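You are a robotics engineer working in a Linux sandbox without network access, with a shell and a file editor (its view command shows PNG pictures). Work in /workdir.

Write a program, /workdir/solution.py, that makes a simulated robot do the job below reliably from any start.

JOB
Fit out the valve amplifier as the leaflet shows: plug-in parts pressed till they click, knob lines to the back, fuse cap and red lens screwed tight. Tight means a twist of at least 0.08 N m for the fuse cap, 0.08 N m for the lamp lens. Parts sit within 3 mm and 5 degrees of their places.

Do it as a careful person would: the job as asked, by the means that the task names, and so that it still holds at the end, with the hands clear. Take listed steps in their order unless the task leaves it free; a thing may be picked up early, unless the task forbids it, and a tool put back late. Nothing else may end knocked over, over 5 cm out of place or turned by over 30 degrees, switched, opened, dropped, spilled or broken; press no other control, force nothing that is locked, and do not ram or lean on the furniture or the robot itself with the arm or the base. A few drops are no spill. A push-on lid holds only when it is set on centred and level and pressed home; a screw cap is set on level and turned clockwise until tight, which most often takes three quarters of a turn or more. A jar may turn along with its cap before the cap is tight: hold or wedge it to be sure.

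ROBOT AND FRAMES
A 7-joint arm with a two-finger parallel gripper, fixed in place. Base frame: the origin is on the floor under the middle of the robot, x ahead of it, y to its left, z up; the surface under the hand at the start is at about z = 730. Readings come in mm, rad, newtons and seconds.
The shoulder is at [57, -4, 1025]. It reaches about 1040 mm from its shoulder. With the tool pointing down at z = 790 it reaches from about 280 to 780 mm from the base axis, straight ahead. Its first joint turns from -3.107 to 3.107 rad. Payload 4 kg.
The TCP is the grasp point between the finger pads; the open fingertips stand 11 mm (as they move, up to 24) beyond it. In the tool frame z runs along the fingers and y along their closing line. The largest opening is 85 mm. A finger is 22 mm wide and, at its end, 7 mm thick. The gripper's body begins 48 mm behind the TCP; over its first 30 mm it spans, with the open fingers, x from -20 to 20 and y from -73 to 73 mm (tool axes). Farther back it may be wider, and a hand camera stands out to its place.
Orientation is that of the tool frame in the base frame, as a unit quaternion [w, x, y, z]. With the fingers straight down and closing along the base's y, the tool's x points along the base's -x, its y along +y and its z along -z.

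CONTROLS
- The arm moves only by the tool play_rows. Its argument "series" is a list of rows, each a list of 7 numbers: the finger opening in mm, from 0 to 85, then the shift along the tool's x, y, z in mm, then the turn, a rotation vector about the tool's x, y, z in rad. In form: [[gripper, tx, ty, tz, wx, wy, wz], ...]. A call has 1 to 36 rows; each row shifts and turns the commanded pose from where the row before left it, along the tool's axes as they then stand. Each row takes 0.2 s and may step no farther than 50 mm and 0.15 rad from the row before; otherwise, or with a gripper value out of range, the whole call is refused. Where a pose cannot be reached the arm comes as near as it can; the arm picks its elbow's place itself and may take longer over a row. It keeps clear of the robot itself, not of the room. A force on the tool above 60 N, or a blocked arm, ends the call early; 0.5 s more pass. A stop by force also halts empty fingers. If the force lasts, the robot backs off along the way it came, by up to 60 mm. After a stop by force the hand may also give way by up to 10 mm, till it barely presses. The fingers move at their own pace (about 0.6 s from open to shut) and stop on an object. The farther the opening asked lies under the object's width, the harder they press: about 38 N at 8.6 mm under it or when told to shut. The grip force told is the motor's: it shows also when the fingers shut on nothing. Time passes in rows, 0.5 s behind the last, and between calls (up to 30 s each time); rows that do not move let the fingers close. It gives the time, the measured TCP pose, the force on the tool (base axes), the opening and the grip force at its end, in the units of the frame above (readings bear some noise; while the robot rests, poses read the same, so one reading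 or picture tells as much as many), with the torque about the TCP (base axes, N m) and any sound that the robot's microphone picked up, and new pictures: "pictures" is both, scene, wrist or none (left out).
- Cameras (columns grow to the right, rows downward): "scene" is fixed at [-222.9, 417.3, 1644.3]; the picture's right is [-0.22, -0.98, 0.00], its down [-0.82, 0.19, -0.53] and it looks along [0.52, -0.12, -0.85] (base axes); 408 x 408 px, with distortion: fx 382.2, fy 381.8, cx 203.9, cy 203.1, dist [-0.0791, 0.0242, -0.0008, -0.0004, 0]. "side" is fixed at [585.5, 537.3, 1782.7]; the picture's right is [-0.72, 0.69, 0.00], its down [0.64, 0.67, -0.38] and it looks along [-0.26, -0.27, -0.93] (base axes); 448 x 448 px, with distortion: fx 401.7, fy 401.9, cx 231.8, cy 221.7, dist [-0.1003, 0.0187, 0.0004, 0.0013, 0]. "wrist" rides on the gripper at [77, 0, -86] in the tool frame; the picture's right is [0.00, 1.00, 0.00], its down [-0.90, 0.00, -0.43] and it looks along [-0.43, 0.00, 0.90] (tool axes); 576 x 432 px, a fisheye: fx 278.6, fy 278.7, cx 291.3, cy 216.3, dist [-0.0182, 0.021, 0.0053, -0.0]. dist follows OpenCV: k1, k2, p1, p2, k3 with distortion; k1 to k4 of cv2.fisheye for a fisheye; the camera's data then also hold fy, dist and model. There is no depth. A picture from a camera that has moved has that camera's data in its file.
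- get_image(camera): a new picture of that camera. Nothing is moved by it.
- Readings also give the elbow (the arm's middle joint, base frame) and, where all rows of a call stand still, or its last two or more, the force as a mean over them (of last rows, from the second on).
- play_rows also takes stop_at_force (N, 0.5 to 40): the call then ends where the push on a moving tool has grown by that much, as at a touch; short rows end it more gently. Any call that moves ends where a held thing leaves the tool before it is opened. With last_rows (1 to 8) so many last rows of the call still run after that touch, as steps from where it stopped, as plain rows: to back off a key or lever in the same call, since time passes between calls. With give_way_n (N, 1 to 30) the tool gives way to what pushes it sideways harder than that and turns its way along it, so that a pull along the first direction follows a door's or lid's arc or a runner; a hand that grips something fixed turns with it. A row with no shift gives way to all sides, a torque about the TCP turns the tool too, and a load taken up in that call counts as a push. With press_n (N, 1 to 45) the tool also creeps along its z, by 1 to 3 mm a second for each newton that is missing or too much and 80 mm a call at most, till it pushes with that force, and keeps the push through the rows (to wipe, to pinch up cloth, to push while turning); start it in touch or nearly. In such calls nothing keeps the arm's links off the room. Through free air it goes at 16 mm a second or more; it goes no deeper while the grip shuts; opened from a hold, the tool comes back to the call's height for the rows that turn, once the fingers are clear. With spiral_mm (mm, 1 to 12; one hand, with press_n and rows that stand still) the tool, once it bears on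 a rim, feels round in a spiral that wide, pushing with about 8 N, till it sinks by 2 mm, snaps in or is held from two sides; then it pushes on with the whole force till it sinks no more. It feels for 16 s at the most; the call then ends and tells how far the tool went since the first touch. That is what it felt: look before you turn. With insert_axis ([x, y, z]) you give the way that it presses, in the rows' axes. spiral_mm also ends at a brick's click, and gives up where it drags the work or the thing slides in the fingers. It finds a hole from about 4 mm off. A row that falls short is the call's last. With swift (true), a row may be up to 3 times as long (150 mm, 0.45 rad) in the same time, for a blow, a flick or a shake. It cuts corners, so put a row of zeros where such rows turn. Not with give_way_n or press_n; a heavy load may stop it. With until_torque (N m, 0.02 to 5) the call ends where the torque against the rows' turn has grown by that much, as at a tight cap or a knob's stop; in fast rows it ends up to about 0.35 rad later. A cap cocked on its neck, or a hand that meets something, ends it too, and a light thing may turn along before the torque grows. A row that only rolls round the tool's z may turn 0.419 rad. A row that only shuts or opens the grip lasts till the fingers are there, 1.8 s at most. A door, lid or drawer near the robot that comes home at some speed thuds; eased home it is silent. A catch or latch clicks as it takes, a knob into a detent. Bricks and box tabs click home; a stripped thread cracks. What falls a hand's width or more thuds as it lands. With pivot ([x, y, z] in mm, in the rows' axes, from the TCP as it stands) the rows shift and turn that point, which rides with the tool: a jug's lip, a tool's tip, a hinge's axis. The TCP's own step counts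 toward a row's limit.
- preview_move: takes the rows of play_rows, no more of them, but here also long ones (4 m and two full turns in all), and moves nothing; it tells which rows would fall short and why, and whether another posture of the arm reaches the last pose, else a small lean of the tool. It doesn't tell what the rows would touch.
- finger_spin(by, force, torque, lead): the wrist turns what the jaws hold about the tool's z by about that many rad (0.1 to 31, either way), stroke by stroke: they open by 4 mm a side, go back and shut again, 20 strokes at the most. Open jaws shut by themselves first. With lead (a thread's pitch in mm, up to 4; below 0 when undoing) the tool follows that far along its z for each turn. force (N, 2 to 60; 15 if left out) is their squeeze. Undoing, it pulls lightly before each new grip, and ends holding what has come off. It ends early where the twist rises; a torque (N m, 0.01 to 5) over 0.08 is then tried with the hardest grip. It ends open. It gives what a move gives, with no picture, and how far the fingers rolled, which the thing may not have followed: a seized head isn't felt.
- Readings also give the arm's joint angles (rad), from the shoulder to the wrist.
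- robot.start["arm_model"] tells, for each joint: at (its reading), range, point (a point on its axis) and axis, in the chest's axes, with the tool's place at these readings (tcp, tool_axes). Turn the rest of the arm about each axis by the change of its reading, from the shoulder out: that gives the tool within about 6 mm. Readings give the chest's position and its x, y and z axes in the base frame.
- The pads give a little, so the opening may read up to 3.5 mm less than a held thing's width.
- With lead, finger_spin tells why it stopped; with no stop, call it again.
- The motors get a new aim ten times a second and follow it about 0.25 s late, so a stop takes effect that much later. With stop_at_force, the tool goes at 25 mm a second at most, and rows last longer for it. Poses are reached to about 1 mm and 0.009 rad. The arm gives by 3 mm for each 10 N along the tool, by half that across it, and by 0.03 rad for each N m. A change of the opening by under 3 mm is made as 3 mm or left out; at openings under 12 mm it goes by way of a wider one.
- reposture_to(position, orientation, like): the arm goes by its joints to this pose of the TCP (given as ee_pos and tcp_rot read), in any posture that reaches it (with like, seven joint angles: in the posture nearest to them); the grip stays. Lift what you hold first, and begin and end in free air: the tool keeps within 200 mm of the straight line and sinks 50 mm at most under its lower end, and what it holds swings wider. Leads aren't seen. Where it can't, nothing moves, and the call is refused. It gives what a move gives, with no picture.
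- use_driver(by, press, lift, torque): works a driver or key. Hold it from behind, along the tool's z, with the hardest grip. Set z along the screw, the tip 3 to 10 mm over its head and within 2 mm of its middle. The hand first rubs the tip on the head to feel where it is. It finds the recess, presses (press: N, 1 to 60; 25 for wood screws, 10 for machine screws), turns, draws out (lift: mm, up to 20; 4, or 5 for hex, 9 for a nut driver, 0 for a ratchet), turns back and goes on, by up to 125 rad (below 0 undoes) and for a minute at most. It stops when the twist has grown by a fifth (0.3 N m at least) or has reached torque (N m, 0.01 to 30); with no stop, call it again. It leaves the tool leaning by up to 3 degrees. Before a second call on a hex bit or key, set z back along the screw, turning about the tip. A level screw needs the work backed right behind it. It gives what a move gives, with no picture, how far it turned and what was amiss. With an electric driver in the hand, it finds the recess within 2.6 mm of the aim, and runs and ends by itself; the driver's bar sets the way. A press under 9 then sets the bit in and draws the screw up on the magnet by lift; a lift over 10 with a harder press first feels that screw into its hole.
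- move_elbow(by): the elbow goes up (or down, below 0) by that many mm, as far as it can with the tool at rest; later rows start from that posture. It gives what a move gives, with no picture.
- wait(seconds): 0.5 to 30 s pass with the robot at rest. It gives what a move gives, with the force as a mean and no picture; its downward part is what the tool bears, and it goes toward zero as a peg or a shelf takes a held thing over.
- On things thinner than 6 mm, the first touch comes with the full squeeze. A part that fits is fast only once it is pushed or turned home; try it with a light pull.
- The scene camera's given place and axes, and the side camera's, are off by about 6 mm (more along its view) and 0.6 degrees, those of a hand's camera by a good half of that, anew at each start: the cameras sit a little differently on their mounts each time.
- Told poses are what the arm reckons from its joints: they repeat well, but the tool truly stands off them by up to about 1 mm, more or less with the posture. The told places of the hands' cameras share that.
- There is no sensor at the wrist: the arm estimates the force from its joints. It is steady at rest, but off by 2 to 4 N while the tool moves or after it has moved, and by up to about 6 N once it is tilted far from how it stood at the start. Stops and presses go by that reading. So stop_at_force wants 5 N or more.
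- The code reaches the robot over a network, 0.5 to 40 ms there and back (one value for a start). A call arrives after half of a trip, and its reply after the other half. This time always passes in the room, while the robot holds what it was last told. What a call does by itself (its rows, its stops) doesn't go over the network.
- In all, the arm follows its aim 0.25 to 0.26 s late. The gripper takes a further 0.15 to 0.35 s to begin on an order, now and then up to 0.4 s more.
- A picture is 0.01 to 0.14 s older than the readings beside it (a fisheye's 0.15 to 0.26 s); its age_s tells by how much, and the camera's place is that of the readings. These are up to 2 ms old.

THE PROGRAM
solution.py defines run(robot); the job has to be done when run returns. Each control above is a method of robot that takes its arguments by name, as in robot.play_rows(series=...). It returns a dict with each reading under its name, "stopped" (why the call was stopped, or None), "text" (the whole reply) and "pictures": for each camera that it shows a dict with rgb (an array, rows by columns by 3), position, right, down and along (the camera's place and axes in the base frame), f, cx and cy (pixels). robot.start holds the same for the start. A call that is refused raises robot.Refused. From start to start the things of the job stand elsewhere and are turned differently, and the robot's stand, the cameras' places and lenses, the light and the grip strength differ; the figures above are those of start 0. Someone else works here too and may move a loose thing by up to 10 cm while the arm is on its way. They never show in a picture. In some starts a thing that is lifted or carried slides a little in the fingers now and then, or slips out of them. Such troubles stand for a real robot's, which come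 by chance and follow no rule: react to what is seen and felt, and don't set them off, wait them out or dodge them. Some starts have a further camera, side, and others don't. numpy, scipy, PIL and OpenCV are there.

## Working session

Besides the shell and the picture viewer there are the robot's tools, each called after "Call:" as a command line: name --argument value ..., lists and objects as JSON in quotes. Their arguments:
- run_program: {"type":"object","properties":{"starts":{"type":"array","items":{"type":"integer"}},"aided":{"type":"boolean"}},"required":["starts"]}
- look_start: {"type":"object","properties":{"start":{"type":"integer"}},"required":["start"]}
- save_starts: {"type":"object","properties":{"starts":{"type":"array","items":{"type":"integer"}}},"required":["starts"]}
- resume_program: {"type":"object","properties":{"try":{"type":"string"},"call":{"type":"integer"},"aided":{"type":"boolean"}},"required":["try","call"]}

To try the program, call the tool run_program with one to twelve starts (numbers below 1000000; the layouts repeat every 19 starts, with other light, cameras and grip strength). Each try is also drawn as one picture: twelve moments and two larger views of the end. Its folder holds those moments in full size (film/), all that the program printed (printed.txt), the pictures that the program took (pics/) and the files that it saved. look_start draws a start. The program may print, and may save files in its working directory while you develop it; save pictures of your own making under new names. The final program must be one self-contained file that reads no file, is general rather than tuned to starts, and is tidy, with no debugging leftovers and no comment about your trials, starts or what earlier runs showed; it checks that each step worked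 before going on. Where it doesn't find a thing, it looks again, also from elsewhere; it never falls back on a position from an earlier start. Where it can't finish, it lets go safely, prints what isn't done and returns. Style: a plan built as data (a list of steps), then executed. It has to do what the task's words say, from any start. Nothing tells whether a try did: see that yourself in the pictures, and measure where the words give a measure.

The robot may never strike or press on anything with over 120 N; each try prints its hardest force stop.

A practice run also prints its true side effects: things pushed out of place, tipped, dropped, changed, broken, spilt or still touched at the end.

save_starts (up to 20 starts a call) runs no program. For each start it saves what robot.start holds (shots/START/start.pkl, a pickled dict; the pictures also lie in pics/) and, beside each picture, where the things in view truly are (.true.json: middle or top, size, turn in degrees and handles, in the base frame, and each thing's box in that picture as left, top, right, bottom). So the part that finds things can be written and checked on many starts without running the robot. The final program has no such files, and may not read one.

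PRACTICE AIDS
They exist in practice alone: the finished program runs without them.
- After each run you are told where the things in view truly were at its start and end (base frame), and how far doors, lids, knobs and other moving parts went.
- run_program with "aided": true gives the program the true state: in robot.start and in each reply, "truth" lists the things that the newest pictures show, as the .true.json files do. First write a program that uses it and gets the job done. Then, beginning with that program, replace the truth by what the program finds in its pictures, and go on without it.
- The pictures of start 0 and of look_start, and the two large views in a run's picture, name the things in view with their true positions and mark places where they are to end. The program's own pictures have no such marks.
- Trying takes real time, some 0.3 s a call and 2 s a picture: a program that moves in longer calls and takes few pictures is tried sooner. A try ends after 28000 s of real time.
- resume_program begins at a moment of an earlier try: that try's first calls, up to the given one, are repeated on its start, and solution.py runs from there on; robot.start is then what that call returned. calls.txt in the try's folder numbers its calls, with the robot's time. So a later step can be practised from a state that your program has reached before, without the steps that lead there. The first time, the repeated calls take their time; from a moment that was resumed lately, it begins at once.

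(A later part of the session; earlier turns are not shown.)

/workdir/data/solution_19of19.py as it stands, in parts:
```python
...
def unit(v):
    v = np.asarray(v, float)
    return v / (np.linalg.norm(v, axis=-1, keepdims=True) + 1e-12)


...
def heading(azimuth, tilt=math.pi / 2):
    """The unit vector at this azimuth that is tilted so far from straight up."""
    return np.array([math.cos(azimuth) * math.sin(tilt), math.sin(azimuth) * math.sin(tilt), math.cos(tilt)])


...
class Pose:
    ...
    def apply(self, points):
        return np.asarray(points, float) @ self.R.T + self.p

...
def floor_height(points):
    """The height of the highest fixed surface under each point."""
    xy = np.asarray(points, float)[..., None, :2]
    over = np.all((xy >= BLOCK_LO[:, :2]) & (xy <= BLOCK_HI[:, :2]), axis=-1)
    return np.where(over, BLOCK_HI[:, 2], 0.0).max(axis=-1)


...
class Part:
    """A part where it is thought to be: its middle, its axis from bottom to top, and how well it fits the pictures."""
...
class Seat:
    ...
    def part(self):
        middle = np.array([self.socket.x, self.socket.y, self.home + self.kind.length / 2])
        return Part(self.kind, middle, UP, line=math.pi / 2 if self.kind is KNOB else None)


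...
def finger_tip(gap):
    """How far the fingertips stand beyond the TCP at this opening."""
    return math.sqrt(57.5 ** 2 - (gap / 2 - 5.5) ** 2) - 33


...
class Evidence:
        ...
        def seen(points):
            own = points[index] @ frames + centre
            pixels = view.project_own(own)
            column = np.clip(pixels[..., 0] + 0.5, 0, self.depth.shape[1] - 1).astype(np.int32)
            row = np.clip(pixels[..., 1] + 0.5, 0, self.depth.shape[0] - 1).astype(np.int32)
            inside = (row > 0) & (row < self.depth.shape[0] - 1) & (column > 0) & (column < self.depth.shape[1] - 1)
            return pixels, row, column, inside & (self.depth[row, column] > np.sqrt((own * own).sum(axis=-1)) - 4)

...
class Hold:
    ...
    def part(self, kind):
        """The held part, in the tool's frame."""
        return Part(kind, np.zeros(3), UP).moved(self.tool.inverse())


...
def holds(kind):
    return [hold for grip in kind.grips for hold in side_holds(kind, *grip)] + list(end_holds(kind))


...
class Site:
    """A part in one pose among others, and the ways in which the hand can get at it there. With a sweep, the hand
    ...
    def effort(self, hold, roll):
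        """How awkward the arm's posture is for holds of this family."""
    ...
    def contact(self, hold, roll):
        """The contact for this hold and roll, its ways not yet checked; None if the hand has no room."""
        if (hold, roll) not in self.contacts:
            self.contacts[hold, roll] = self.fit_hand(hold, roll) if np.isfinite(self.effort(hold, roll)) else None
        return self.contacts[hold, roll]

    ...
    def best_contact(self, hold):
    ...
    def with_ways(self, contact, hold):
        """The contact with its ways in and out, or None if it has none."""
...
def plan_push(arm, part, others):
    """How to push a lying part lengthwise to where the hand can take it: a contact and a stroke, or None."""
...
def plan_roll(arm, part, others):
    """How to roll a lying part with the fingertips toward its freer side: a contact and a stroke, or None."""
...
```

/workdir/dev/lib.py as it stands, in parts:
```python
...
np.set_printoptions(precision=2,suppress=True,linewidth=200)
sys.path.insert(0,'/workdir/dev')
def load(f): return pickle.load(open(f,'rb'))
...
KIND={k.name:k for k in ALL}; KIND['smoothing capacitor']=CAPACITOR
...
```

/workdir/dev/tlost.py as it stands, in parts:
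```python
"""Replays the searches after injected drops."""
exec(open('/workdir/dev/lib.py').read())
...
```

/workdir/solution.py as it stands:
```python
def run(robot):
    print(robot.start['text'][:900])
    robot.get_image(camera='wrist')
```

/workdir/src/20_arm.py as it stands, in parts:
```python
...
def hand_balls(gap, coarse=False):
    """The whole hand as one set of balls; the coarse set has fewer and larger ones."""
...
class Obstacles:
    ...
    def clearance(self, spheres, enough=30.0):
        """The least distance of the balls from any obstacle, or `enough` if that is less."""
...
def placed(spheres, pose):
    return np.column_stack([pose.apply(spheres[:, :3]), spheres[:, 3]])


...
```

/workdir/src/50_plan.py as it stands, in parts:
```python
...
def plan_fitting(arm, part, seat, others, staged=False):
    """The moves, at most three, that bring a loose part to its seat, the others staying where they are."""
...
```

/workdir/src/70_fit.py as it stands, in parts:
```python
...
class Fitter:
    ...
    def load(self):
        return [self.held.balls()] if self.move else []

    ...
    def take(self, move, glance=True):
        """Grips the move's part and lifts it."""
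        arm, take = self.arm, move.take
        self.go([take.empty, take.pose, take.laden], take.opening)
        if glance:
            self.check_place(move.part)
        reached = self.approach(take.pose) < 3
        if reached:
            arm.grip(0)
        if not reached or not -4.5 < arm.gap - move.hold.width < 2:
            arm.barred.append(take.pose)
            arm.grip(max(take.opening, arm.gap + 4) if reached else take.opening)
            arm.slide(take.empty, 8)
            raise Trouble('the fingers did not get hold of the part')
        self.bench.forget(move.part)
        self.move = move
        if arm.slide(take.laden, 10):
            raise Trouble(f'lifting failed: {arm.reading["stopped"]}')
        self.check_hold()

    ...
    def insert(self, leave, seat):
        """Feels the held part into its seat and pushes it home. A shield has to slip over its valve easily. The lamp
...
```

Call:
resume_program --try "043_start3039" --call 324

```text
start 3039: the program ran to its end; ended at 682 s after 1 calls; force stops 0; side effects: amp small0 is still touched; picture: runs/044_start3039/film.png
truly, at the start (base frame, mm): fuse middle [68.0, 486.0, 758.0], turned -45.0 degrees; small valve middle [332.0, 653.0, 752.0], turned -158.0 degrees; valve shield middle [559.0, 191.0, 774.0], turned -45.0 degrees; small valve middle [216.0, 360.0, 752.0], turned 112.0 degrees; valve shield middle [597.0, 152.0, 774.0], turned -45.0 degrees; small valve middle [228.0, 700.0, 754.0], turned -22.0 degrees; valve shield middle [473.0, 15.0, 756.0], turned -162.0 degrees; power valve middle [82.0, 670.0, 746.0], turned -30.0 degrees; power valve middle [159.0, 584.0, 790.0], turned -70.0 degrees; rectifier valve middle [240.0, 605.0, 799.0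], turned -45.0 degrees; smoothing capacitor middle [601.0, 228.0, 760.0], turned 66.0 degrees; smoothing capacitor middle [767.0, 204.0, 759.0], turned -135.0 degrees; pilot lamp middle [281.0, 290.0, 748.0], turned -146.0 degrees; fuse cap middle [632.0, 60.0, 753.0], turned -50.0 degrees; lamp lens middle [543.0, 20.0, 757.0], turned -45.0 degrees; control knob middle [464.0, 99.0, 751.0], turned -20.0 degrees
truly, at the end (base frame, mm): small valve middle [380.0, 379.0, 832.0], turned -173.0 degrees; valve shield middle [559.0, 191.0, 774.0], turned -45.0 degrees; small valve middle [309.0, 450.0, 823.0], turned 135.0 degrees; valve shield middle [597.0, 152.0, 774.0], turned -45.0 degrees; small valve middle [345.0, 413.0, 823.0], turned -90.0 degrees; valve shield middle [473.0, 15.0, 756.0], turned -162.0 degrees; power valve middle [424.0, 335.0, 841.0], turned 116.0 degrees; power valve middle [463.0, 297.0, 841.0], turned -174.0 degrees; rectifier valve middle [483.0, 362.0, 849.0], turned -45.0 degrees; smoothing capacitor middle [443.0, 401.0, 820.0], turned -102.0 degrees; smoothing capacitor middle [406.0, 438.0, 821.0], turned -102.0 degrees; pilot lamp middle [281.0, 290.0, 748.0], turned -146.0 degrees; fuse cap middle [632.0, 60.0, 753.0], turned -50.0 degrees; lamp lens middle [543.0, 20.0, 757.0], turned -45.0 degrees; control knob middle [464.0, 99.0, 751.0], turned -20.0 degrees; control knob middle [518.0, 51.0, 751.0], turned -142.0 degrees
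t: 681.8
ee_pos: [359.1, 372.8, 851.6]
tcp_rot: [-0.084, 0.754, 0.097, 0.645]
wrist_force: [4.0, -2.0, 0.0]
moment: [0.11, 0.15, 0.07]
finger_gap: 21.2
gripper_force: 35.4
joint angles: [1.552, 1.136, -0.007, 2.285, -1.267, -1.501, -0.271]
elbow: [73.0, 381.9, 1202.1]
joints allow a turn about the tool's z of: [2.967, -3.316]
chest position: [-0.2, -0.0, 1024.8]
chest axes: [[1.0, 0.0, 0.0], [0.0, 1.0, 0.0], [0.0, 0.0, 1.0]]
```

```bash
cd /workdir && sed -n 76,80p src/20_arm.py; sed -n 1,135p src/50_plan.py
```

```text
def finger_tip(gap):
    """How far the fingertips stand beyond the TCP at this opening."""
    return math.sqrt(57.5 ** 2 - (gap / 2 - 5.5) ** 2) - 33




# ---------------------------------------------------------------- planning how to hold and move a part

SPIN_STROKE = 1.3
LEAST_ROOM = 0.9
HOLD_ANGLES = (0, 10, 20, 30, 36, 42, 48, 55, 63, 72, 81, 90, 105, 120, 128, 136, 144, 160, 180)  # hand to part's axis


@dataclass(frozen=True, eq=False)
class Hold:
    """A way to hold a kind. The tool's pose is given in the part's frame, whose origin is its middle and whose z is
    its axis; the hand is on the side of +x. Holds of one family differ only by a shift."""
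    tool: Pose
    width: float
    family: tuple
    cost: float                  # how insecure it is
    push_cost: float = math.inf  # how badly it suits setting the part in

    def part(self, kind):
        """The held part, in the tool's frame."""
        return Part(kind, np.zeros(3), UP).moved(self.tool.inverse())


def side_holds(kind, low, high, radius):
    """Holds across the part, with the pads on the stretch from low to high."""
    tip, hs = finger_tip(2 * radius), np.arange(low, high, 0.5)
    hand = hand_balls(round(2 * radius))
    pads = (hand[:, 3] == 0) & (np.abs(hand[:, 1]) < radius + 0.6)
    body = Obstacles([Part(kind, np.zeros(3), UP)], above=math.inf)
    bulges = replace(kind, drums=[drum for drum in kind.drums if drum[2] > radius + 0.5])
    wider = Obstacles([Part(bulges, np.zeros(3), UP)], above=math.inf)
    ends = np.arange(low - 8, high + 6, 2.0 if kind.length < 40 else 4.0)
    for degrees, side in itertools.product(HOLD_ANGLES, (1, -1)):
        s, c = math.sin(math.radians(degrees)), math.cos(math.radians(degrees))
        x, z = side * np.array([c, 0, -s]), np.array([-s, 0, -c])
        deep = 11 * abs(c) + min(12, kind.length / 3) * s
        shallow = {r for r in (kind.rest[1] - 2, kind.rest[1] - 4, 9, 6, 3.5) if 3 < r < deep - 1 and degrees > 25}
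        reaches = {deep} | shallow
        for reach, h in itertools.product(reaches if degrees % 180 or side > 0 else (), ends):
            end = np.array([11 * abs(c) - reach, 0, h])
            offset = hs[:, None] * UP - end
            touching = hs[(np.abs(offset @ x) < 11.01) & (offset @ z < 0) & (offset @ z > -36)]
            tool = Pose(end - z * tip - UP * kind.length / 2, np.column_stack([x, np.cross(z, x), z]))
            if (len(touching) < 10 or body.clearance(placed(hand[hand[:, 3] > 0], tool)) < 2.5
                    or wider.clearance(placed(hand[pads], tool)) < 0.9):
                continue
            cost = 14 / len(touching) + 2 / reach + abs(touching.mean() - kind.length / 2) / 70
            yield Hold(tool, 2 * radius, (degrees, side), cost, touching.mean() / 45 + 0.3 * (side < 0) + degrees / 200)


def end_holds(kind):
    """Holds with the pads on the part's two ends."""
    radius = kind.rest[1]
    reaches = {min(reach, 11) for reach in (radius - 2, radius - 3.3, radius / 2.5) if reach > 2.5 and kind.length < 70}
    for side, reach, aside in itertools.product((1, -1), reaches, (0, 4, -4, 7.5, -7.5)):
        x, z = np.array([0.0, side, 0.0]), np.array([-1.0, 0.0, 0.0])
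        tool = Pose(z * (reach - finger_tip(kind.length)) + x * aside, np.column_stack([x, np.cross(z, x), z]))
        yield Hold(tool, kind.length, ('ends', side), 1.8 + 2 / reach + abs(aside) / radius)


@functools.lru_cache(maxsize=None)
def holds(kind):
    return [hold for grip in kind.grips for hold in side_holds(kind, *grip)] + list(end_holds(kind))


@dataclass(frozen=True, eq=False)
class Contact:
    """Where the hand takes or leaves a part, how wide it is open then, and the free places nearby at which it
    is without the part and with it."""
    pose: Pose
    opening: float
    cost: float
    empty: Pose = None
    laden: Pose = None

    def moved(self, by):
        return replace(self, pose=by @ self.pose, empty=by @ self.empty, laden=by @ self.laden)


def sight_line(pose, part):
    """Balls that fill the way from the hand's camera to the top of a part."""
    points = np.linspace(part.at(part.kind.length), pose.apply(CAMERA_MOUNT.p), 24)
    return np.column_stack([points, np.linspace(9, 2, 24)])[2:]


class Site:
    """A part in one pose among others, and the ways in which the hand can get at it there. With a sweep, the hand
    must be able to turn clockwise by that much. If the part is watched, the hand's camera must see its top."""

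    def __init__(self, arm, part, others, sweep=0.0, watched=False):
        self.arm, self.part, self.sweep, self.watched = arm, part, sweep, watched
        others = [other for other in others if np.linalg.norm(other.middle - part.middle) < 420]
        self.floor = min(part.balls()[:, 2].min(), float(floor_height(part.middle))) + 2.5
        self.walls, self.around = Obstacles(others, above=self.floor), Obstacles(others)
        self.itself = Obstacles([part], above=math.inf)
        upright = abs(part.axis[2]) > 0.75
        self.rolls = range(0, 360, 15) if upright else (0, 10, -10, 20, -20, 30, -30, 42, -42, 55, -55, 65, -65)
        self.roll_cost = 0 if upright else 1 / 70
        first = across(part.axis)[0] if part.line is None else heading(part.line)
        frame = np.column_stack([first, np.cross(part.axis, first), part.axis])
        self.frames = {roll: Pose(part.middle, frame @ about_z(math.radians(roll))) for roll in self.rolls}
        self.efforts, self.contacts, self.best_contacts = {}, {}, {}
        self.clashes = collections.defaultdict(list)  # places of the hand, and how far around them it cannot be

    def pose(self, hold, roll):
        return self.frames[roll] @ hold.tool

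    def swept(self, pose):
        return [pose @ Pose(np.zeros(3), about_z(a)) for a in np.linspace(0, self.sweep, 6 if self.sweep else 1)]

    def effort(self, hold, roll):
        """How awkward the arm's posture is for holds of this family."""
        key = hold.family, roll
        if key not in self.efforts:
            pose = self.pose(hold, roll)
            high_enough = pose.p[2] - 300 * pose.R[2, 2] > TABLE_TOP + 50
            cost = self.arm.posture([pose.raised(50), *self.swept(pose)])[1] if high_enough else math.inf
            self.efforts[key] = 0.6 * cost + abs(roll) * self.roll_cost
        return self.efforts[key]

    def contact(self, hold, roll):
        """The contact for this hold and roll, its ways not yet checked; None if the hand has no room."""
        if (hold, roll) not in self.contacts:
            self.contacts[hold, roll] = self.fit_hand(hold, roll) if np.isfinite(self.effort(hold, roll)) else None
        return self.contacts[hold, roll]

    def fit_hand(self, hold, roll):
        clashes = self.clashes[hold.family, hold.width, roll]
        if any(math.dist(hold.tool.p, place) < depth for place, depth in clashes):
            return None
        pose = self.pose(hold, roll)
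        ground = self.around.clearance(placed(hand_balls(round(hold.width)), pose), 5)
        if ground < LEAST_ROOM:
            clashes.append((hold.tool.p.tolist(), LEAST_ROOM - ground))
```

Call:
resume_program --try "043_start3039" --call 325

```text
start 3039: the program ran to its end; ended at 699 s after 1 calls; force stops 0; side effects: amp small0 is still touched; picture: runs/045_start3039/film.png
truly, at the start (base frame, mm): fuse middle [68.0, 486.0, 758.0], turned -45.0 degrees; small valve middle [332.0, 653.0, 752.0], turned -158.0 degrees; valve shield middle [559.0, 191.0, 774.0], turned -45.0 degrees; small valve middle [216.0, 360.0, 752.0], turned 112.0 degrees; valve shield middle [597.0, 152.0, 774.0], turned -45.0 degrees; small valve middle [228.0, 700.0, 754.0], turned -22.0 degrees; valve shield middle [473.0, 15.0, 756.0], turned -162.0 degrees; power valve middle [82.0, 670.0, 746.0], turned -30.0 degrees; power valve middle [159.0, 584.0, 790.0], turned -70.0 degrees; rectifier valve middle [240.0, 605.0, 799.0], turned -45.0 degrees; smoothing capacitor middle [601.0, 228.0, 760.0], turned 66.0 degrees; smoothing capacitor middle [767.0, 204.0, 759.0], turned -135.0 degrees; pilot lamp middle [281.0, 290.0, 748.0], turned -146.0 degrees; fuse cap middle [632.0, 60.0, 753.0], turned -50.0 degrees; lamp lens middle [543.0, 20.0, 757.0], turned -45.0 degrees; control knob middle [464.0, 99.0, 751.0], turned -20.0 degrees
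truly, at the end (base frame, mm): small valve middle [380.0, 377.0, 826.0], turned -179.0 degrees; valve shield middle [559.0, 191.0, 774.0], turned -45.0 degrees; small valve middle [309.0, 450.0, 823.0], turned 135.0 degrees; valve shield middle [597.0, 152.0, 774.0], turned -45.0 degrees; small valve middle [345.0, 413.0, 823.0], turned -90.0 degrees; valve shield middle [473.0, 15.0, 756.0], turned -162.0 degrees; power valve middle [424.0, 335.0, 841.0], turned 116.0 degrees; power valve middle [463.0, 297.0, 841.0], turned -174.0 degrees; rectifier valve middle [483.0, 362.0, 849.0], turned -45.0 degrees; smoothing capacitor middle [443.0, 401.0, 820.0], turned -102.0 degrees; smoothing capacitor middle [406.0, 438.0, 821.0], turned -102.0 degrees; pilot lamp middle [281.0, 290.0, 748.0], turned -146.0 degrees; fuse cap middle [632.0, 60.0, 753.0], turned -50.0 degrees; lamp lens middle [543.0, 20.0, 757.0], turned -45.0 degrees; control knob middle [464.0, 99.0, 751.0], turned -20.0 degrees; control knob middle [518.0, 51.0, 751.0], turned -142.0 degrees
t: 699.1
ee_pos: [358.6, 370.3, 843.8]
tcp_rot: [-0.089, 0.75, 0.069, 0.651]
wrist_force: [5.7, 8.0, 4.9]
mean force: [2.95, -1.43, 6.88]
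moment: [0.63, -0.28, -0.06]
finger_gap: 21.2
gripper_force: 36.0
joint angles: [1.574, 1.173, 0.007, 2.25, -1.312, -1.497, -0.319]
elbow: [64.1, 387.9, 1188.2]
joints allow a turn about the tool's z of: [2.793, -3.316]
the tool went since the first touch: [-0.6, -2.0, -4.2]
chest position: [-0.2, 0.1, 1024.8]
chest axes: [[1.0, 0.0, 0.0], [0.0, 1.0, -0.0001], [0.0, 0.0001, 1.0]]
```

```bash
cd /workdir && cp data/solution_v2.py solution.py; sed -n 135,300p src/50_plan.py
```

```text
            clashes.append((hold.tool.p.tolist(), LEAST_ROOM - ground))
            return None
        if self.watched and self.around.clearance(sight_line(pose, self.part), 3) < 2:
            return None
        options = []
        for extra in (12, 9) if self.sweep else (18, 12, 8, 5):
            opening = min(max(hold.width + extra, 16), WIDEST)
            room = min(self.walls.clearance(placed(hand_balls(round(opening)), p), 8) for p in self.swept(pose))
            if room > LEAST_ROOM:
                cost = self.effort(hold, roll) + 0.7 / ground + 2 / min(room, ground + 3) + 3.5 / (opening - hold.width)
                options.append(Contact(pose, opening, cost))
            if room > 6:
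                break
        return min(options, key=lambda contact: contact.cost, default=None)

    def best_contact(self, hold):
        if hold not in self.best_contacts:
            best = None
            for roll in sorted(self.rolls, key=lambda roll: self.effort(hold, roll)):
                if self.effort(hold, roll) + 0.7 > (best.cost if best else 99):
                    break
                options = filter(None, (best, self.contact(hold, roll)))
                best = min(options, key=lambda contact: contact.cost, default=None)
            self.best_contacts[hold] = best
        return self.best_contacts[hold]

    def way_out(self, pose, gap, direction, load=()):
        """The nearest place along the direction at which hand and load are well clear, if the way there is free."""
        for distance in range(0, 150, 6):
            there = pose.shifted(direction * distance)
            obstacles = [self.around] if load else [self.around, self.itself]
            if min(o.clearance(placed(hand_balls(gap), there), 2) for o in obstacles) < 0.4:
                return None
            whole = placed(np.vstack([hand_balls(gap, coarse=True), *load]), there)
            if distance > 20 and min(o.clearance(whole, 14) for o in obstacles) > 13:
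                return there
        return None

    def with_ways(self, contact, hold):
        """The contact with its ways in and out, or None if it has none."""
        pose, part = contact.pose, self.part
        sunk = part.axis[2] > 0.7 and part.balls()[:, 2].min() < floor_height(part.middle) - 3
        laden = self.way_out(pose, round(hold.width), part.axis if sunk else UP, [hold.part(part.kind).balls()])
        for direction in (UP, -pose.R[:, 2], unit(UP - pose.R[:, 2])) if laden else ():
            empty = self.way_out(pose, round(contact.opening), direction)
            if empty and np.isfinite(self.arm.posture([empty, pose, laden])[1]):
                return replace(contact, empty=empty, laden=laden)
        return None


@dataclass(frozen=True, eq=False)
class Move:
    """Takes a part from one pose to another in a single hold."""
    part: Part
    goal: Part
    hold: Hold
    take: Contact
    leave: Contact
    cost: float


def plan_move(source, target, usable, limit=12.0):
    """The best move between two sites that costs less than the limit. `usable` lists (cost, hold), cheapest first."""
    paired = source.part.line is not None and target.part.line is not None
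    queue, order = [], itertools.count()
    for cost, hold in [*usable, (math.inf, None)]:
        while queue and queue[0][0] < cost + 2.2:
            total, _, best, take, leave = heapq.heappop(queue)
            take = source.with_ways(take, best)
            leave = take and target.with_ways(leave, best)
            if leave:
                return Move(source.part, target.part, best, take, leave, total)
        if cost + 1.5 > limit and not queue:
            break
        if hold is None or not any(np.isfinite(target.effort(hold, roll)) for roll in target.rolls):
            continue
        for roll in source.rolls if paired else (None,):
            take = source.contact(hold, roll) if paired else source.best_contact(hold)
            leave = take and (target.contact(hold, roll) if paired else target.best_contact(hold))
            if leave and cost + take.cost + leave.cost < limit:
                heapq.heappush(queue, (cost + take.cost + leave.cost, next(order), hold, take, leave))
    return None


def free_places(arm, part, others, count=40, upright=False):
    """Poses in which the part can be put down on level ground with room around it, the best first. If they are to
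    be upright, there is room for it to fall over."""
    kind, cell, corner = part.kind, 4.0, np.array([-560.0, -224.0])
    cells = grid(np.arange(corner[0], 561, cell), np.arange(corner[1], 161, cell), 0)
    cells[..., 2] = height = floor_height(cells)
    uneven = cv2.dilate(height, np.ones((3, 3))) != cv2.erode(height, np.ones((3, 3)))
    for x, y, radius in RACK_HOLES:
        uneven |= np.hypot(cells[..., 0] - x, cells[..., 1] - y) < radius + 2
    taken = (height > RACK_TOP) | ((np.abs(cells[..., 0]) < LEAFLET_HALF) & (cells[..., 1] > LEAFLET_FOOT[1] - 10))
    for other in others:
        outline = np.rint((other.balls()[:, :2] - corner) / cell).astype(np.int32)
        cv2.fillConvexPoly(taken.view(np.uint8), cv2.convexHull(outline), 1)
    to_edge, to_thing = (cell * cv2.distanceTransform((~mask).astype(np.uint8), cv2.DIST_L2, 5)
                         for mask in (uneven, taken))

    spots = cells[14:-8:3, 8:-8:3].reshape(-1, 3)
    inward = np.arctan2(*(arm.shoulder - spots)[:, 1::-1].T)
    remote = (np.linalg.norm(spots - part.middle, axis=1) / 600 + 0.3 * (spots[:, 1] < -140)
              + np.abs(np.linalg.norm((spots - arm.shoulder)[:, :2], axis=1) - 490) / 250)
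    azimuths = [None] if upright else [*np.arange(12) * math.pi / 6, *([None] if kind.stands else [])]
    cost = np.empty((len(azimuths), len(spots)))
    for row, azimuth in zip(cost, azimuths):
        span = np.zeros(3) if azimuth is None else heading(azimuth) * kind.length
        under = ((spots[:, None] + np.outer(np.linspace(-0.5, 0.5, 7), span))[..., :2] - corner) / cell
        edge, room = (sample(image, under).min(axis=1) for image in (to_edge, to_thing))
        room = np.minimum(room - (0.6 * kind.length if upright else kind.rest[1]), 80)
        askew = 0 if azimuth is None else 0.1 + 0.2 * np.abs(np.abs(wrap(azimuth - inward)) - 1)
        fits = (edge > (kind.rest[1] + 5 if azimuth is None else 12)) & (room > 14)
        row[:] = np.where(fits, 25 / np.maximum(room, 1) + remote + askew, np.inf)
    for _ in range(count):
        if not np.isfinite(cost).any():
            break
        way, i = np.unravel_index(cost.argmin(), cost.shape)
        if azimuths[way] is None:
            yield Part(kind, spots[i] + UP * kind.length / 2, UP)
        else:
            yield Part(kind, spots[i] + UP * kind.rest[1], heading(azimuths[way], math.radians(kind.rest[0])))
        near = np.linalg.norm(spots - spots[i], axis=1) < 70
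        cost[:, near] += 0.12
        cost[way, near] = np.inf


def carrying_holds(kind):
    return sorted(((hold.cost, hold) for hold in holds(kind)), key=lambda pair: pair[0])


def setting_holds(seat):
    """The holds in which a part can be set in: a cap from straight above, a knob with its line in the camera's view."""
    def suits(hold):
        return (hold.push_cost < 9 and hold.family[0] <= (0 if seat.threaded else 90)
                and (seat.kind is not KNOB or angle_between(hold.tool.apply(CAMERA_MOUNT.p), UP) < 1))
    usable = [(hold.cost + hold.push_cost, hold) for hold in holds(seat.kind) if suits(hold)]
    return sorted(usable, key=lambda pair: pair[0])


def plan_fitting(arm, part, seat, others, staged=False):
    """The moves, at most three, that bring a loose part to its seat, the others staying where they are."""
    kind, setting = part.kind, setting_holds(seat)
    source, target = Site(arm, part, others), Site(arm, seat.part, others, SPIN_STROKE * seat.threaded, kind is KNOB)
    direct = plan_move(source, target, setting)
    best, limit = ([direct], direct.cost) if direct else (None, 24.0)
    if limit < 6.5 or (direct and staged):
        return best
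    carrying = [(cost, hold) for cost, hold in carrying_holds(kind) if source.best_contact(hold)]
    stages, finishes = [Site(arm, place, others) for place in free_places(arm, part, others)], []
    for stage in stages if carrying else ():
        last = plan_move(stage, target, setting, min(8.0, limit - 2))
        first = last and plan_move(source, stage, carrying)
        if first and max(first.cost, last.cost) + 1.5 < limit:
            best, limit = [first, last], max(first.cost, last.cost) + 1.5
            if limit < 7.5:
                break
        if last:
            finishes.append((stage, last))
    if best:
        return best
    for stage in stages if carrying else ():
        first = plan_move(source, stage, carrying)
        for later, last in finishes[:2] if first else ():
            second = plan_move(stage, later, carrying_holds(kind))
            if second:
```

```bash
cd /workdir && cat dev/logger.py | cut -c1-220 | head -60; grep -h -m3 "take\|TAKE" runs/036_start2022/printed.txt | cut -c1-250
```

```text
# ---- development logging
import pickle, time
LOG = []; _f = open('log.txt', 'w'); _T0 = time.time(); CUR = {'seat': ''}
np.set_printoptions(precision=1, suppress=True, linewidth=200)
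def say(*a): print(*a, file=_f, flush=True)
def truth_of(arm, reply, kind, near):
    T = [dict(t, k=arm.kit.inverse().apply(t['centre'])) for t in reply.get('truth') or [] if t['name'].endswith(kind.name)]
    return min(T, key=lambda t: np.linalg.norm(t['k'] - near), default=None)
class Stop(BaseException): pass
TROUBLES = []
_call = Arm.call
def call(self, name, **k):
    if time.time() - _T0 > 5500 or len(TROUBLES) > 70: raise Stop()
    try: r = _call(self, name, **k)
    except Refusal:
        say('   REFUSED', name, self.joints.round(2).tolist(), np.round(k.get('like', 0), 2).tolist()); raise
    p = self.pose
    heard = r['text'][r['text'].find('heard'):].split('\n')[0] if 'heard' in r['text'] else ''
    extra = ' '.join('%s=%s' % (a, b) for a, b in k.items() if a in ('press_n', 'stop_at_force', 'by'))
    say('    %.0f %s n%d %s' % (r['t'], name[:4], len(k.get('series', ())), extra), p.p, 'F', np.array(r['wrist_force']), 'gap %.1f' % self.gap, r['stopped'] or '', heard)
    if name == 'finger_spin': say('      rolled', r.get('fingers rolled'))
    return r
Arm.call = call
def snap(self):
    o = self.arm.robot.get_image(camera='wrist'); pic = o['pictures']['wrist']; CUR['reply'] = o
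    d = dict(pic); d['rgb'] = cv2.imencode('.png', np.asarray(pic['rgb'], np.uint8))[1]
    m = self.mount_error
    rec = dict(tag=CUR.get('tag'), seat=CUR['seat'], pic=d, kit=(self.arm.kit.p, self.arm.kit.R), mount=m and (m.p, m.R), gap=self.arm.gap, pose=(self.arm.pose.p, self.arm.pose.R), truth=o.get('truth'), held=CUR.get('hel
    with open('pics.pkl', 'ab') as f: pickle.dump(rec, f)
    return View(pic, self.arm.kit, self.mount_error, self.arm.gap)
Eyes.snap = snap
def traced(cls, name, before=None, after=None):
    old = getattr(cls, name)
    def new(self, *a, **k):
        t0 = time.process_time(); tag = CUR.get('tag'); CUR['tag'] = name
        if before: before(self, *a)
        try: r = old(self, *a, **k)
        except Trouble as t:
            if t not in TROUBLES: say('  TROUBLE in', name, t); TROUBLES.append(t)
            raise
        finally: CUR['tag'] = tag
        if after: after(self, r, *a)
        return r
    setattr(cls, name, new)
def show(p): return '%s %s az %.0f tilt %.1f sc %.2f%s' % (p.kind.name, p.middle, math.degrees(math.atan2(p.axis[1], p.axis[0])), math.degrees(math.acos(np.clip(p.axis[2], -1, 1))), p.score, '' if p.line is None else ' l
def b_fit(self, seat): CUR['seat'] = seat.name; say('==', seat.name, 'real %.0f cpu %.0f' % (time.time() - _T0, time.process_time()))
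traced(Fitter, 'fit', b_fit)
traced(Bench, 'find_kit', None, lambda self, r: say('KIT', self.arm.kit.p, '%.2f' % math.degrees(math.atan2(self.arm.kit.R[1, 0], self.arm.kit.R[0, 0]))))
traced(Bench, 'survey', None, lambda self, r: [say('  SURVEY', show(p)) for p in self.loose])
def a_inspect(self, r, part, *a):
    t = truth_of(self.arm, CUR['reply'], part.kind, (r or part).middle)
    say('  INSPECT', show(r) if r else 'NONE at %s' % part.middle, '| true', t and (t['k'] - (r or part).middle, t['tilt']))
traced(Bench, 'inspect', None, a_inspect)
def b_take(self, m, *a):
    say('  MOVE', m.hold.family, 'cost %.1f' % m.cost, 'open %.0f %.0f' % (m.take.opening, m.leave.opening), 'held at', m.hold.part(m.part.kind).middle, 'to', show(m.goal), 'hand az %.0f' % math.degrees(math.atan2(*-m.le
traced(Fitter, 'take', b_take)
def a_hold(self, r):
    h = self.held; CUR['held'] = (h.kind.name, h.middle, h.axis); CUR['tag'] = 'hold'
```

```bash
cd /workdir && export OMP_NUM_THREADS=1 && grep -m2 -A12 "MOVE" runs/036_start2022/log.txt | sed -n 1,3p | cut -c1-200; grep -n "SET_IN\|set_in" dev/logger.py | cut -c1-200; cat > dev/holdstat.py <<'E'
import sys,re; sys.path.insert(0,'/workdir/dev')
from lib import *
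rows=[]
for f in sorted(glob.glob('/workdir/runs/0[2-9]*/log.txt')):
    if int(f.split('/')[3][:3])<int(sys.argv[1]): continue
    if 'INJECT' in open(f).read() or 'inject' in open(f.replace('log.txt','solution.py')).read().lower(): continue
    cur=None;t=0
    for l in open(f):
        m=re.match(r"  MOVE \((\d+), (-?1)\) cost (\S+) .*held at \[(.*?)\] to (.*?) \[(.*?)\]",l)
        if l.startswith('  MOVE') or l.startswith('=='): cur=None
        if m and float(m[6].split()[2])>800:
            kind=KIND[m[5]]; mid=np.array(m[4].split(),float); deg,side=int(m[1]),int(m[2])
            hs=[h for h in holds(kind) if h.family==(deg,side)]; h=min(hs,key=lambda h:np.linalg.norm(h.part(kind).middle-mid))
            p=h.part(kind); tip=finger_tip(h.width); s,c=math.sin(math.radians(deg)),math.cos(math.radians(deg))
            end=h.tool.apply(np.array([0,0,tip])); reach=11*abs(c)-end[0]
            cur=dict(run=f.split('/')[3],kind=kind.name,deg=deg,reach=round(reach,1),cost=h.cost,total=float(m[3]),presses=0,time=0,trouble=''); rows.append(cur)
        m=re.match(r"    (\d+) (\w+) n(\d+) (\S*)",l)
        if m:
            if cur and 'press_n' in m[4]: cur['presses']+=1; cur['time']+=int(m[1])-t
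            t=int(m[1])
        if cur and 'TROUBLE' in l and not cur['trouble']: cur['trouble']=l.strip()[11:]
for k in ['capacitor','rectifier','power valve','small valve','shield','pilot lamp']:
    for lo,hi in ((0,4),(4,6.2),(6.2,9.1),(9.1,99)):
        r=[x for x in rows if k in x['kind'] and lo<x['reach']<=hi and 'moved' not in x['trouble'] and 'get hold' not in x['trouble']]
        if r: print(k,(lo,hi),'n',len(r),'extra presses',sum(x['presses']>1 for x in r),'long',sum(x['time']>11 for x in r),'trouble',sum(bool(x['trouble']) for x in r),'holdcost %.2f'%np.mean([x['cost'] for x in r]),'deg %.0f'%np.mean([x['deg'] for x in r]))
for x in rows:
    if x['trouble'] and 'moved' not in x['trouble'] and 'get hold' not in x['trouble']: print(x['run'],x['kind'],x['deg'],x['reach'],'%.2f'%x['cost'],x['trouble'][:50])
E
python dev/holdstat.py 26 | cut -c1-130
```

```text
  MOVE (36, 1) cost 3.1 open 53 53 held at [-0.7  0.  14.5] to capacitor [-52.   62.  820.5] az 0 tilt 0.0 sc 0.00 hand az 15
    135 play n1  [319.4  61.8 844. ] F [-0.1  1.1  0.2] gap 53.0  
    136 repo n0  [320.5  42.5 904.9] F [-0.6 -0.7  0.3] gap 53.0  
71:traced(Fitter, 'set_in', None, a_set)
capacitor (0, 4) n 4 extra presses 0 long 1 trouble 1 holdcost 1.69 deg 73
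capacitor (4, 6.2) n 15 extra presses 3 long 2 trouble 3 holdcost 0.87 deg 68
capacitor (6.2, 9.1) n 9 extra presses 1 long 1 trouble 0 holdcost 0.63 deg 56
capacitor (9.1, 99) n 42 extra presses 9 long 9 trouble 9 holdcost 0.42 deg 38
rectifier (0, 4) n 1 extra presses 1 long 0 trouble 0 holdcost 1.61 deg 90
rectifier (4, 6.2) n 11 extra presses 1 long 1 trouble 1 holdcost 1.33 deg 52
rectifier (6.2, 9.1) n 14 extra presses 1 long 0 trouble 0 holdcost 1.08 deg 62
rectifier (9.1, 99) n 8 extra presses 2 long 2 trouble 2 holdcost 1.21 deg 34
power valve (4, 6.2) n 9 extra presses 2 long 1 trouble 2 holdcost 1.03 deg 78
power valve (6.2, 9.1) n 18 extra presses 2 long 2 trouble 2 holdcost 0.90 deg 63
power valve (9.1, 99) n 36 extra presses 4 long 3 trouble 5 holdcost 0.85 deg 40
small valve (0, 4) n 13 extra presses 0 long 0 trouble 1 holdcost 1.22 deg 74
small valve (4, 6.2) n 8 extra presses 0 long 2 trouble 0 holdcost 0.92 deg 69
small valve (6.2, 9.1) n 67 extra presses 6 long 8 trouble 7 holdcost 0.61 deg 44
small valve (9.1, 99) n 3 extra presses 1 long 1 trouble 1 holdcost 0.41 deg 30
shield (0, 4) n 4 extra presses 1 long 1 trouble 1 holdcost 1.13 deg 79
shield (4, 6.2) n 10 extra presses 1 long 2 trouble 2 holdcost 0.82 deg 67
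shield (6.2, 9.1) n 11 extra presses 6 long 6 trouble 4 holdcost 0.60 deg 66
shield (9.1, 99) n 65 extra presses 25 long 32 trouble 17 holdcost 0.58 deg 47
pilot lamp (0, 4) n 15 extra presses 14 long 4 trouble 2 holdcost 1.46 deg 42
028_start2001 pilot lamp 81 3.5 1.31 check_hold the part has slipped
028_start2008 small valve 81 3.5 1.25 take lifting failed: stopped in row 6: the held th
031_start17 capacitor 55 6.0 0.92 set_in the part did not get fast
031_start17 capacitor 36 13.5 0.44 insert the part does not go in
031_start17 power valve 72 6.0 1.05 set_in the arm stopped on its way: the held thing 
031_start17 power valve 36 9.0 0.94 take lifting failed: None
031_start17 power valve 42 14.0 0.84 set_in the part did not get fast
031_start17 small valve 63 9.0 0.56 set_in the part did not get fast
031_start17 small valve 30 15.5 0.41 choose the part is no longer where it was
031_start2001 capacitor 72 6.0 0.77 set_in the part did not get fast
031_start2001 capacitor 36 16.0 0.39 insert the part does not go in
031_start2001 rectifier valve 48 6.0 1.32 take lifting failed: stopped in row 3: the held th
031_start2007 capacitor 36 16.0 0.39 set_in the part did not get fast
031_start2009 capacitor 36 16.0 0.39 insert the part does not go in
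032_start2001 capacitor 42 16.2 0.42 insert the part does not go in
032_start2001 power valve 72 9.0 0.92 set_in the part does not sit properly
032_start2001 small valve 30 9.0 0.58 set_in the part does not sit properly
032_start2001 valve shield 55 12.0 0.55 set_in the part does not sit properly
032_start2001 valve shield 81 3.5 1.06 set_in there is no free way
032_start2001 pilot lamp 81 3.5 1.31 set_in the arm stopped on its way: the held thing 
032_start2012 capacitor 36 13.5 0.44 set_in the part does not sit properly
032_start2012 power valve 36 14.0 0.86 insert the part does not go in
032_start2013 rectifier valve 0 11.0 1.22 insert the part does not go in
032_start2014 power valve 42 14.0 0.84 set_in the part does not sit properly
034_start2013 capacitor 48 13.5 0.45 insert the part does not go in
034_start2013 capacitor 36 16.0 0.39 insert the part does not go in
034_start2013 power valve 42 14.0 0.84 insert the part does not click
034_start2013 valve shield 36 12.0 0.59 insert the part does not go in
034_start2013 valve shield 30 10.0 0.55 insert the part does not go in
034_start2014 power valve 42 14.0 0.84 set_in the part does not sit properly
034_start2014 small valve 63 9.0 0.62 insert the part does not click
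034_start2014 small valve 30 9.0 0.58 insert the part does not click
034_start2014 small valve 36 8.6 0.63 insert the part does not click
034_start2014 valve shield 63 9.0 0.55 insert the part does not go in
034_start2015 capacitor 72 6.0 0.77 insert the part does not click
034_start2015 capacitor 36 16.0 0.39 insert the part does not go in
034_start2015 power valve 72 6.0 1.05 insert the part does not click
034_start2015 small valve 30 9.0 0.58 set_in the part does not sit properly
034_start2015 valve shield 42 12.0 0.62 take lifting failed: stopped in row 2: the held th
034_start2015 valve shield 63 10.0 0.62 insert the part does not go in
034_start2015 valve shield 48 12.0 0.48 insert the part does not go in
034_start2015 valve shield 48 12.0 0.48 insert the part does not go in
034_start2015 valve shield 48 12.0 0.48 insert the part does not go in
034_start2015 valve shield 72 9.0 0.62 insert the part does not go in
034_start2015 valve shield 42 10.0 0.66 insert the part does not go in
034_start2015 valve shield 72 9.0 0.62 insert the part does not go in
034_start2015 valve shield 63 9.0 0.67 insert the part does not go in
034_start2015 valve shield 55 16.1 0.46 insert the part does not go in
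034_start2015 valve shield 55 16.1 0.46 insert the part does not go in
034_start2015 valve shield 55 16.1 0.52 insert the part does not go in
034_start2015 valve shield 55 12.0 0.49 insert the part does not go in
034_start2016 capacitor 48 3.5 1.86 set_in the arm stopped on its way: the held thing 
035_start2015 small valve 48 9.0 0.63 set_in the part does not sit properly
035_start2015 valve shield 55 12.0 0.61 insert the shield catches on its valve
035_start2015 valve shield 42 10.0 0.72 set_in the part does not sit properly
035_start2017 valve shield 48 12.0 0.59 insert the shield catches on its valve
035_start2017 valve shield 81 6.0 0.66 insert the shield catches on its valve
035_start2018 rectifier valve 10 12.9 1.20 set_in the part does not sit properly
035_start2018 valve shield 81 6.0 0.66 insert the shield catches on its valve
035_start2018 valve shield 55 16.1 0.52 insert the shield catches on its valve
```

```bash
cd /workdir && export OMP_NUM_THREADS=1 && grep -o "say('[^']*'" dev/inject*.py | sort -u | head -8; cat > dev/slipstat.py <<'E'
import sys,re; sys.path.insert(0,'/workdir/dev')
from lib import *
marks=[open(f).read().strip().split('\n')[-1] for f in glob.glob('/workdir/dev/inject*.py')]
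rows=[]
for f in sorted(glob.glob('/workdir/runs/0[2-9]*/log.txt')):
    if int(f.split('/')[3][:3])<int(sys.argv[1]): continue
    src=open(f.replace('log.txt','solution.py')).read(); inj=any(m in src for m in marks) or 'INJ' in src or 'FAULT' in src
    cur=None
    for l in open(f):
        m=re.match(r"  MOVE \((\S+), (-?1)\) cost (\S+) .*held at \[(.*?)\] to (.*?) \[(.*?)\]",l)
        if l.startswith('  MOVE') or l.startswith('=='): cur=None
        if m:
            kind=KIND[m[5]]; mid=np.array(m[4].split(),float); deg,side=eval(m[1]),int(m[2])
            hs=[h for h in holds(kind) if h.family==(deg,side)]; h=min(hs,key=lambda h:np.linalg.norm(h.part(kind).middle-mid))
            end=h.tool.apply(np.array([0,0,finger_tip(h.width)])); reach=(11*abs(math.cos(math.radians(deg))) if deg!='ends' else 0)-end[0]
            cur=dict(run=f.split('/')[3],inj=inj,kind=kind.name,deg=deg,reach=round(reach,1),cost=h.cost,slip=''); rows.append(cur)
        if cur and 'TROUBLE' in l and ('slipped' in l or 'held thing' in l): cur['slip']=l.strip()[11:40]
for inj in (False,True):
  print('injected' if inj else 'plain',len({x['run'] for x in rows if x['inj']==inj}),'runs')
  for lo,hi in ((0,4.1),(4.1,6.2),(6.2,9.1),(9.1,99)):
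    r=[x for x in rows if lo<x['reach']<=hi and x['inj']==inj]; print(' ',(lo,hi),len(r),[(x['run'][:3]+x['run'][9:],x['kind'][:9],x['deg'],float(x['reach'])) for x in r if x['slip']])
print(collections.Counter(x['kind'] for x in rows if x['reach']<4.1))
E
python dev/slipstat.py 22
```

```text
dev/inject.py:say('  NOTE inject'
dev/inject2.py:say('  NOTE lean'
dev/inject2.py:say('  NOTE pull'
dev/inject2.py:say('  NOTE tilt %.0f'
dev/inject3.py:say('  NOTE tilt %.0f'
dev/inject4.py:say('  NOTE slid %.0f'
plain 19 runs
  (0, 4.1) 52 [('02360', 'valve shi', 72, 3.5), ('0282001', 'pilot lam', 81, 3.5), ('0282008', 'small val', 81, 3.5)]
  (4.1, 6.2) 56 []
  (6.2, 9.1) 94 []
  (9.1, 99) 245 [('02372', 'capacitor', 36, 16.0)]
injected 20 runs
  (0, 4.1) 25 [('0302005', 'small val', 81, 3.5), ('0322001', 'pilot lam', 81, 3.5), ('0342016', 'capacitor', 48, 3.5)]
  (4.1, 6.2) 62 [('03117', 'power val', 72, 6.0), ('0312001', 'rectifier', 48, 6.0)]
  (6.2, 9.1) 106 []
  (9.1, 99) 221 [('0342015', 'valve shi', 42, 12.0)]
Counter({'pilot lamp': 39, 'small valve': 20, 'valve shield': 9, 'capacitor': 5, 'rectifier valve': 4})
```

```bash
cd /workdir && export OMP_NUM_THREADS=1 && cat > dev/tplan9.py <<'E'
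import sys; sys.path.insert(0,'/workdir/dev')
from t3039b import *
class Rb: start=load('/workdir/shots/5/start.pkl')
arm=Arm(Rb); arm.kit=kit
def reach(h):
    deg=h.family[0]; return round((11*abs(math.cos(math.radians(deg))) if deg!='ends' else 0)-h.tool.apply(np.array([0,0,finger_tip(h.width)]))[0],1)
def show(mv): return mv and [(m.hold.family,float(reach(m.hold)),round(float(m.cost),1)) for m in mv]
p=Part(SMALL_VALVE,np.array([-26.6,33.5,811]),unit(np.array([.04,.99,.13])))
t=time.time(); print('toppled',show(plan_fitting(arm,p,SEATS[7],seated)),round(time.time()-t))
for mid,az in (([-260,-60,TABLE_TOP],0.5),([-200,-120,MAT_TOP],2.),([100,-35,CHASSIS_TOP],0.2)):
    mid=np.array(mid,float); mid[2]=floor_height(mid)+3.1
    t=time.time(); print('fuse',mid,show(plan_fitting(arm,Part(FUSE,mid,heading(az)),SEATS[12],[s.part for s in SEATS[:12]])),round(time.time()-t))
E
python dev/tplan9.py; sed -n 300,312p src/50_plan.py
```

```text
0.6591796875 [398.58 357.18  -0.09]
[-26.52  34.05 811.09]
toppled None 2
fuse [-260.   -60.   758.1] None 2
fuse [-200.  -120.   745.1] None 1
fuse [100.  -35.  796.1] None 1
            if second:
                return [first, second, last]
    return None


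def plan_clearing(arm, part, others, keep_free):
    """A move that takes a part to any free place; a place that is to be kept free is given as a part."""
    source = Site(arm, part, others)
    carrying = [(cost, hold) for cost, hold in carrying_holds(part.kind) if source.best_contact(hold)]
    room = [keep_free.moved(Pose(r * heading(a), np.eye(3))) for a in np.arange(4) * math.pi / 2 for r in (50, 100)]
    places = free_places(arm, part, others + room) if carrying else ()
    return next(filter(None, (plan_move(source, Site(arm, place, others), carrying) for place in places)), None)
```

```bash
cd /workdir && export OMP_NUM_THREADS=1 && cat > dev/tplan10.py <<'E'
import sys; sys.path.insert(0,'/workdir/dev')
exec(open('/workdir/dev/tplan9.py').read().split("t=time.time()")[0])
S=Site(arm,p,seated); res=[]
for h in holds(SMALL_VALVE):
    for roll in S.rolls:
        pose=S.pose(h,roll)
        if h.family[0]=='ends' or pose.R[2,2]>-0.15: continue
        res.append((round(min(S.around.clearance(placed(hand_balls(round(h.width)),pose),8),S.walls.clearance(placed(hand_balls(round(h.width+5)),pose),8)),1),h.family,roll,float(reach(h)),round(float(h.cost),1),round(S.effort(h,roll),1),h))
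res.sort(key=lambda r:-r[0]); seen=set()
for r in res:
    if (r[1],r[2]) not in seen and len(seen)<8:
        seen.add((r[1],r[2])); c=S.contact(r[-1],r[2]); print([float(r[0]),*r[1:-1]],c and round(c.cost,1),c and bool(S.with_ways(c,r[-1])))
print(sum(bool(S.best_contact(h)) for h in holds(SMALL_VALVE)))
print(plan_push(arm,p,seated) is not None, plan_roll(arm,p,seated) is not None)
E
python dev/tplan10.py | tail -10; sed -n 140,186p src/20_arm.py
```

```text
[3.7, (144, 1), 0, 6.0, 1.8, inf] None None
[3.7, (144, -1), 0, 6.0, 1.8, inf] None None
[2.3, (144, 1), 10, 6.0, 1.8, inf] None None
[2.3, (144, -1), 10, 6.0, 1.8, inf] None None
[0.9, (144, 1), -10, 6.6, 1.6, inf] None None
[0.9, (144, -1), -10, 6.6, 1.6, inf] None None
[0.7, (136, 1), 0, 6.0, 1.7, inf] None None
[0.7, (136, -1), 0, 6.0, 1.7, inf] None None
0
False True
class Obstacles:
    """Parts and further boxes, and what of the fixed kit rises above a height, to measure clearances against."""

    def __init__(self, parts=(), boxes=(), above=0.0):
        boxes = np.array([box for box in (*BLOCKS.values(), *OTHER_THINGS, *boxes) if box[5] > above], float)
        boxes = boxes.reshape(-1, 6)
        self.lo, self.hi = boxes[:, 0::2], boxes[:, 1::2]
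        self.leaflet = above < LEAFLET_TOP
        drums = [[s.x, s.y, CHASSIS_TOP, *UP, s.rim - CHASSIS_TOP, s.outer] for s in SOCKETS if s.rim > above]
        drums += [[s.x, s.y, CHASSIS_TOP, *UP, 3, s.outer + 3.5]
                  for s in SMALL_SOCKETS + SHAFTS + [LAMP_HOLDER] if s.rim > above]
        drums += [[*part.at(a), *part.axis, b - a, r] for part in parts for a, b, r in part.kind.drums]
        self.drums = np.array(drums, float).reshape(-1, 8)
        ends = self.drums[:, :3], self.drums[:, :3] + self.drums[:, 3:6] * self.drums[:, 6:7]
        bulge = self.drums[:, 7:] * np.sqrt(np.maximum(1 - self.drums[:, 3:6] ** 2, 0))
        self.drum_lo, self.drum_hi = np.minimum(*ends) - bulge, np.maximum(*ends) + bulge

    def clearance(self, spheres, enough=30.0):
        """The least distance of the balls from any obstacle, or `enough` if that is less."""
        p, r = np.ascontiguousarray(spheres[:, :3].T), spheres[:, 3]
        least = enough
        if self.leaflet:
            beside = np.maximum(np.abs(p[0]) - LEAFLET_HALF, p[2] - LEAFLET_TOP)
            behind = np.maximum(LEAFLET_NORMAL @ p - LEAFLET_NORMAL @ LEAFLET_FOOT, beside)
            least = min(least, (behind - r).min())
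        p_lo, p_hi = p - r - enough, p + r + enough
        lo, hi = p_lo.min(axis=1), p_hi.max(axis=1)

        def near(lows, highs):
            for i in np.flatnonzero(np.all((lows < hi) & (highs > lo), axis=1)):
                j = np.flatnonzero(p_lo[2] < highs[i, 2])
                yield i, p[:, j], r[j]

        for i, q, radius in near(self.lo, self.hi):
            d = np.maximum(self.lo[i, :, None] - q, q - self.hi[i, :, None])
            distance = np.sqrt((np.maximum(d, 0) ** 2).sum(axis=0)) + np.minimum(d.max(axis=0), 0)
            least = min(least, (distance - radius).min())
        for i, q, radius in near(self.drum_lo, self.drum_hi):
            q = q - self.drums[i, :3, None]
            h = self.drums[i, 3:6] @ q
            a = np.sqrt(np.maximum((q * q).sum(axis=0) - h * h, 0)) - self.drums[i, 7]
            b = np.maximum(-h, h - self.drums[i, 6])
            distance = np.hypot(np.maximum(a, 0), np.maximum(b, 0)) + np.minimum(np.maximum(a, b), 0)
            least = min(least, (distance - radius).min())
        return least
```

```bash
cd /workdir && sed -n 312,400p src/50_plan.py
```

```text
def plan_touch(arm, part, others, points, azimuths, stroke):
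    """Where the shut fingertips can bear from above on one of these points of a part and then make the stroke:
    a contact, or None. The azimuths are those from which the hand may lean in."""
    site, options = Site(arm, part, others), []
    shares = np.linspace(0, 1, 2 + int(np.linalg.norm(stroke) / 15))
    slants = (0, 0.3, 0.55, 0.8)
    for (rank, point), slant, azimuth, side in itertools.product(enumerate(points), slants, azimuths, (1, -1)):
        z, low = -heading(azimuth, slant), heading(azimuth, slant + math.pi / 2)
        axes = np.column_stack([side * low, np.cross(z, side * low), z])
        pose = Pose(point - 11 * low * (slant > 0) - z * finger_tip(0), axes)
        room = min(site.around.clearance(placed(hand_balls(0), pose.shifted(stroke * share)), 8) for share in shares)
        if room > 0.5:
            cost = arm.posture([pose.raised(50), pose, pose.shifted(stroke)])[1]
            options.append(Contact(pose, 0.0, cost + 2 * slant + 2 / room + 0.25 * rank))
    for contact in sorted(options, key=lambda contact: contact.cost):
        above = np.isfinite(contact.cost) and site.way_out(contact.pose.raised(3), 0, UP)
        if above:
            return replace(contact, empty=above)
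    return None


def plan_push(arm, part, others):
    """How to push a lying part lengthwise to where the hand can take it: a contact and a stroke, or None."""
    kind, ground = part.kind, float(floor_height(part.middle))
    walls, azimuth = Obstacles(others, above=ground + 1), math.atan2(part.axis[1], part.axis[0])
    square = round(azimuth / (math.pi / 2)) * math.pi / 2
    for azimuth, sign in itertools.product([square, azimuth] if abs(square - azimuth) < 0.35 else [azimuth], (1, -1)):
        way, axis = sign * heading(azimuth), heading(azimuth, math.radians(kind.rest[0]))
        for distance in range(20, 200, 10):
            there = replace(part, middle=part.middle + way * distance, axis=axis)
            ahead = there.middle + way * (kind.length / 2 + 6)
            if floor_height(ahead) != ground or walls.clearance(there.balls()) < -2:
                break
            site = Site(arm, there, others)
            contacts = ((site.best_contact(hold), hold) for cost, hold in carrying_holds(kind) if cost < 1.6)
            if any(contact and contact.cost < 2.5 and site.with_ways(contact, hold) for contact, hold in contacts):
                behind = part.middle - way * (kind.length / 2 + 18)
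                behind[2] = ground + max(2.5, kind.rest[1] - 7)
                stroke = way * (distance + 12)
                contact = plan_touch(arm, part, others, [behind], azimuth + np.arange(4) * math.pi / 2, stroke)
                if contact:
                    return contact, stroke
                break
    return None


def plan_roll(arm, part, others):
    """How to roll a lying part with the fingertips toward its freer side: a contact and a stroke, or None."""
    around, sideways = Obstacles(others), unit(np.cross(part.axis, UP))
    low, high, radius = max(part.kind.grips, key=lambda grip: grip[1] - grip[0])
    line = np.array([part.at(h) for h in np.linspace(low, high, 5)])
    away = max((sideways, -sideways), key=lambda way: around.clearance(balls(line + way * (radius + 8) + 5 * UP, 0)))
    azimuth = math.atan2(part.axis[1], part.axis[0])
    for lead in (5, 3, 1, -1, -3):
        points = line[[2, 1, 3]] + radius * UP - away * lead
        stroke = away * 2 * (6 + lead)
        contact = plan_touch(arm, part, others, points, (azimuth, azimuth + math.pi), stroke - UP)
        if contact:
            return contact, stroke
    return None
```

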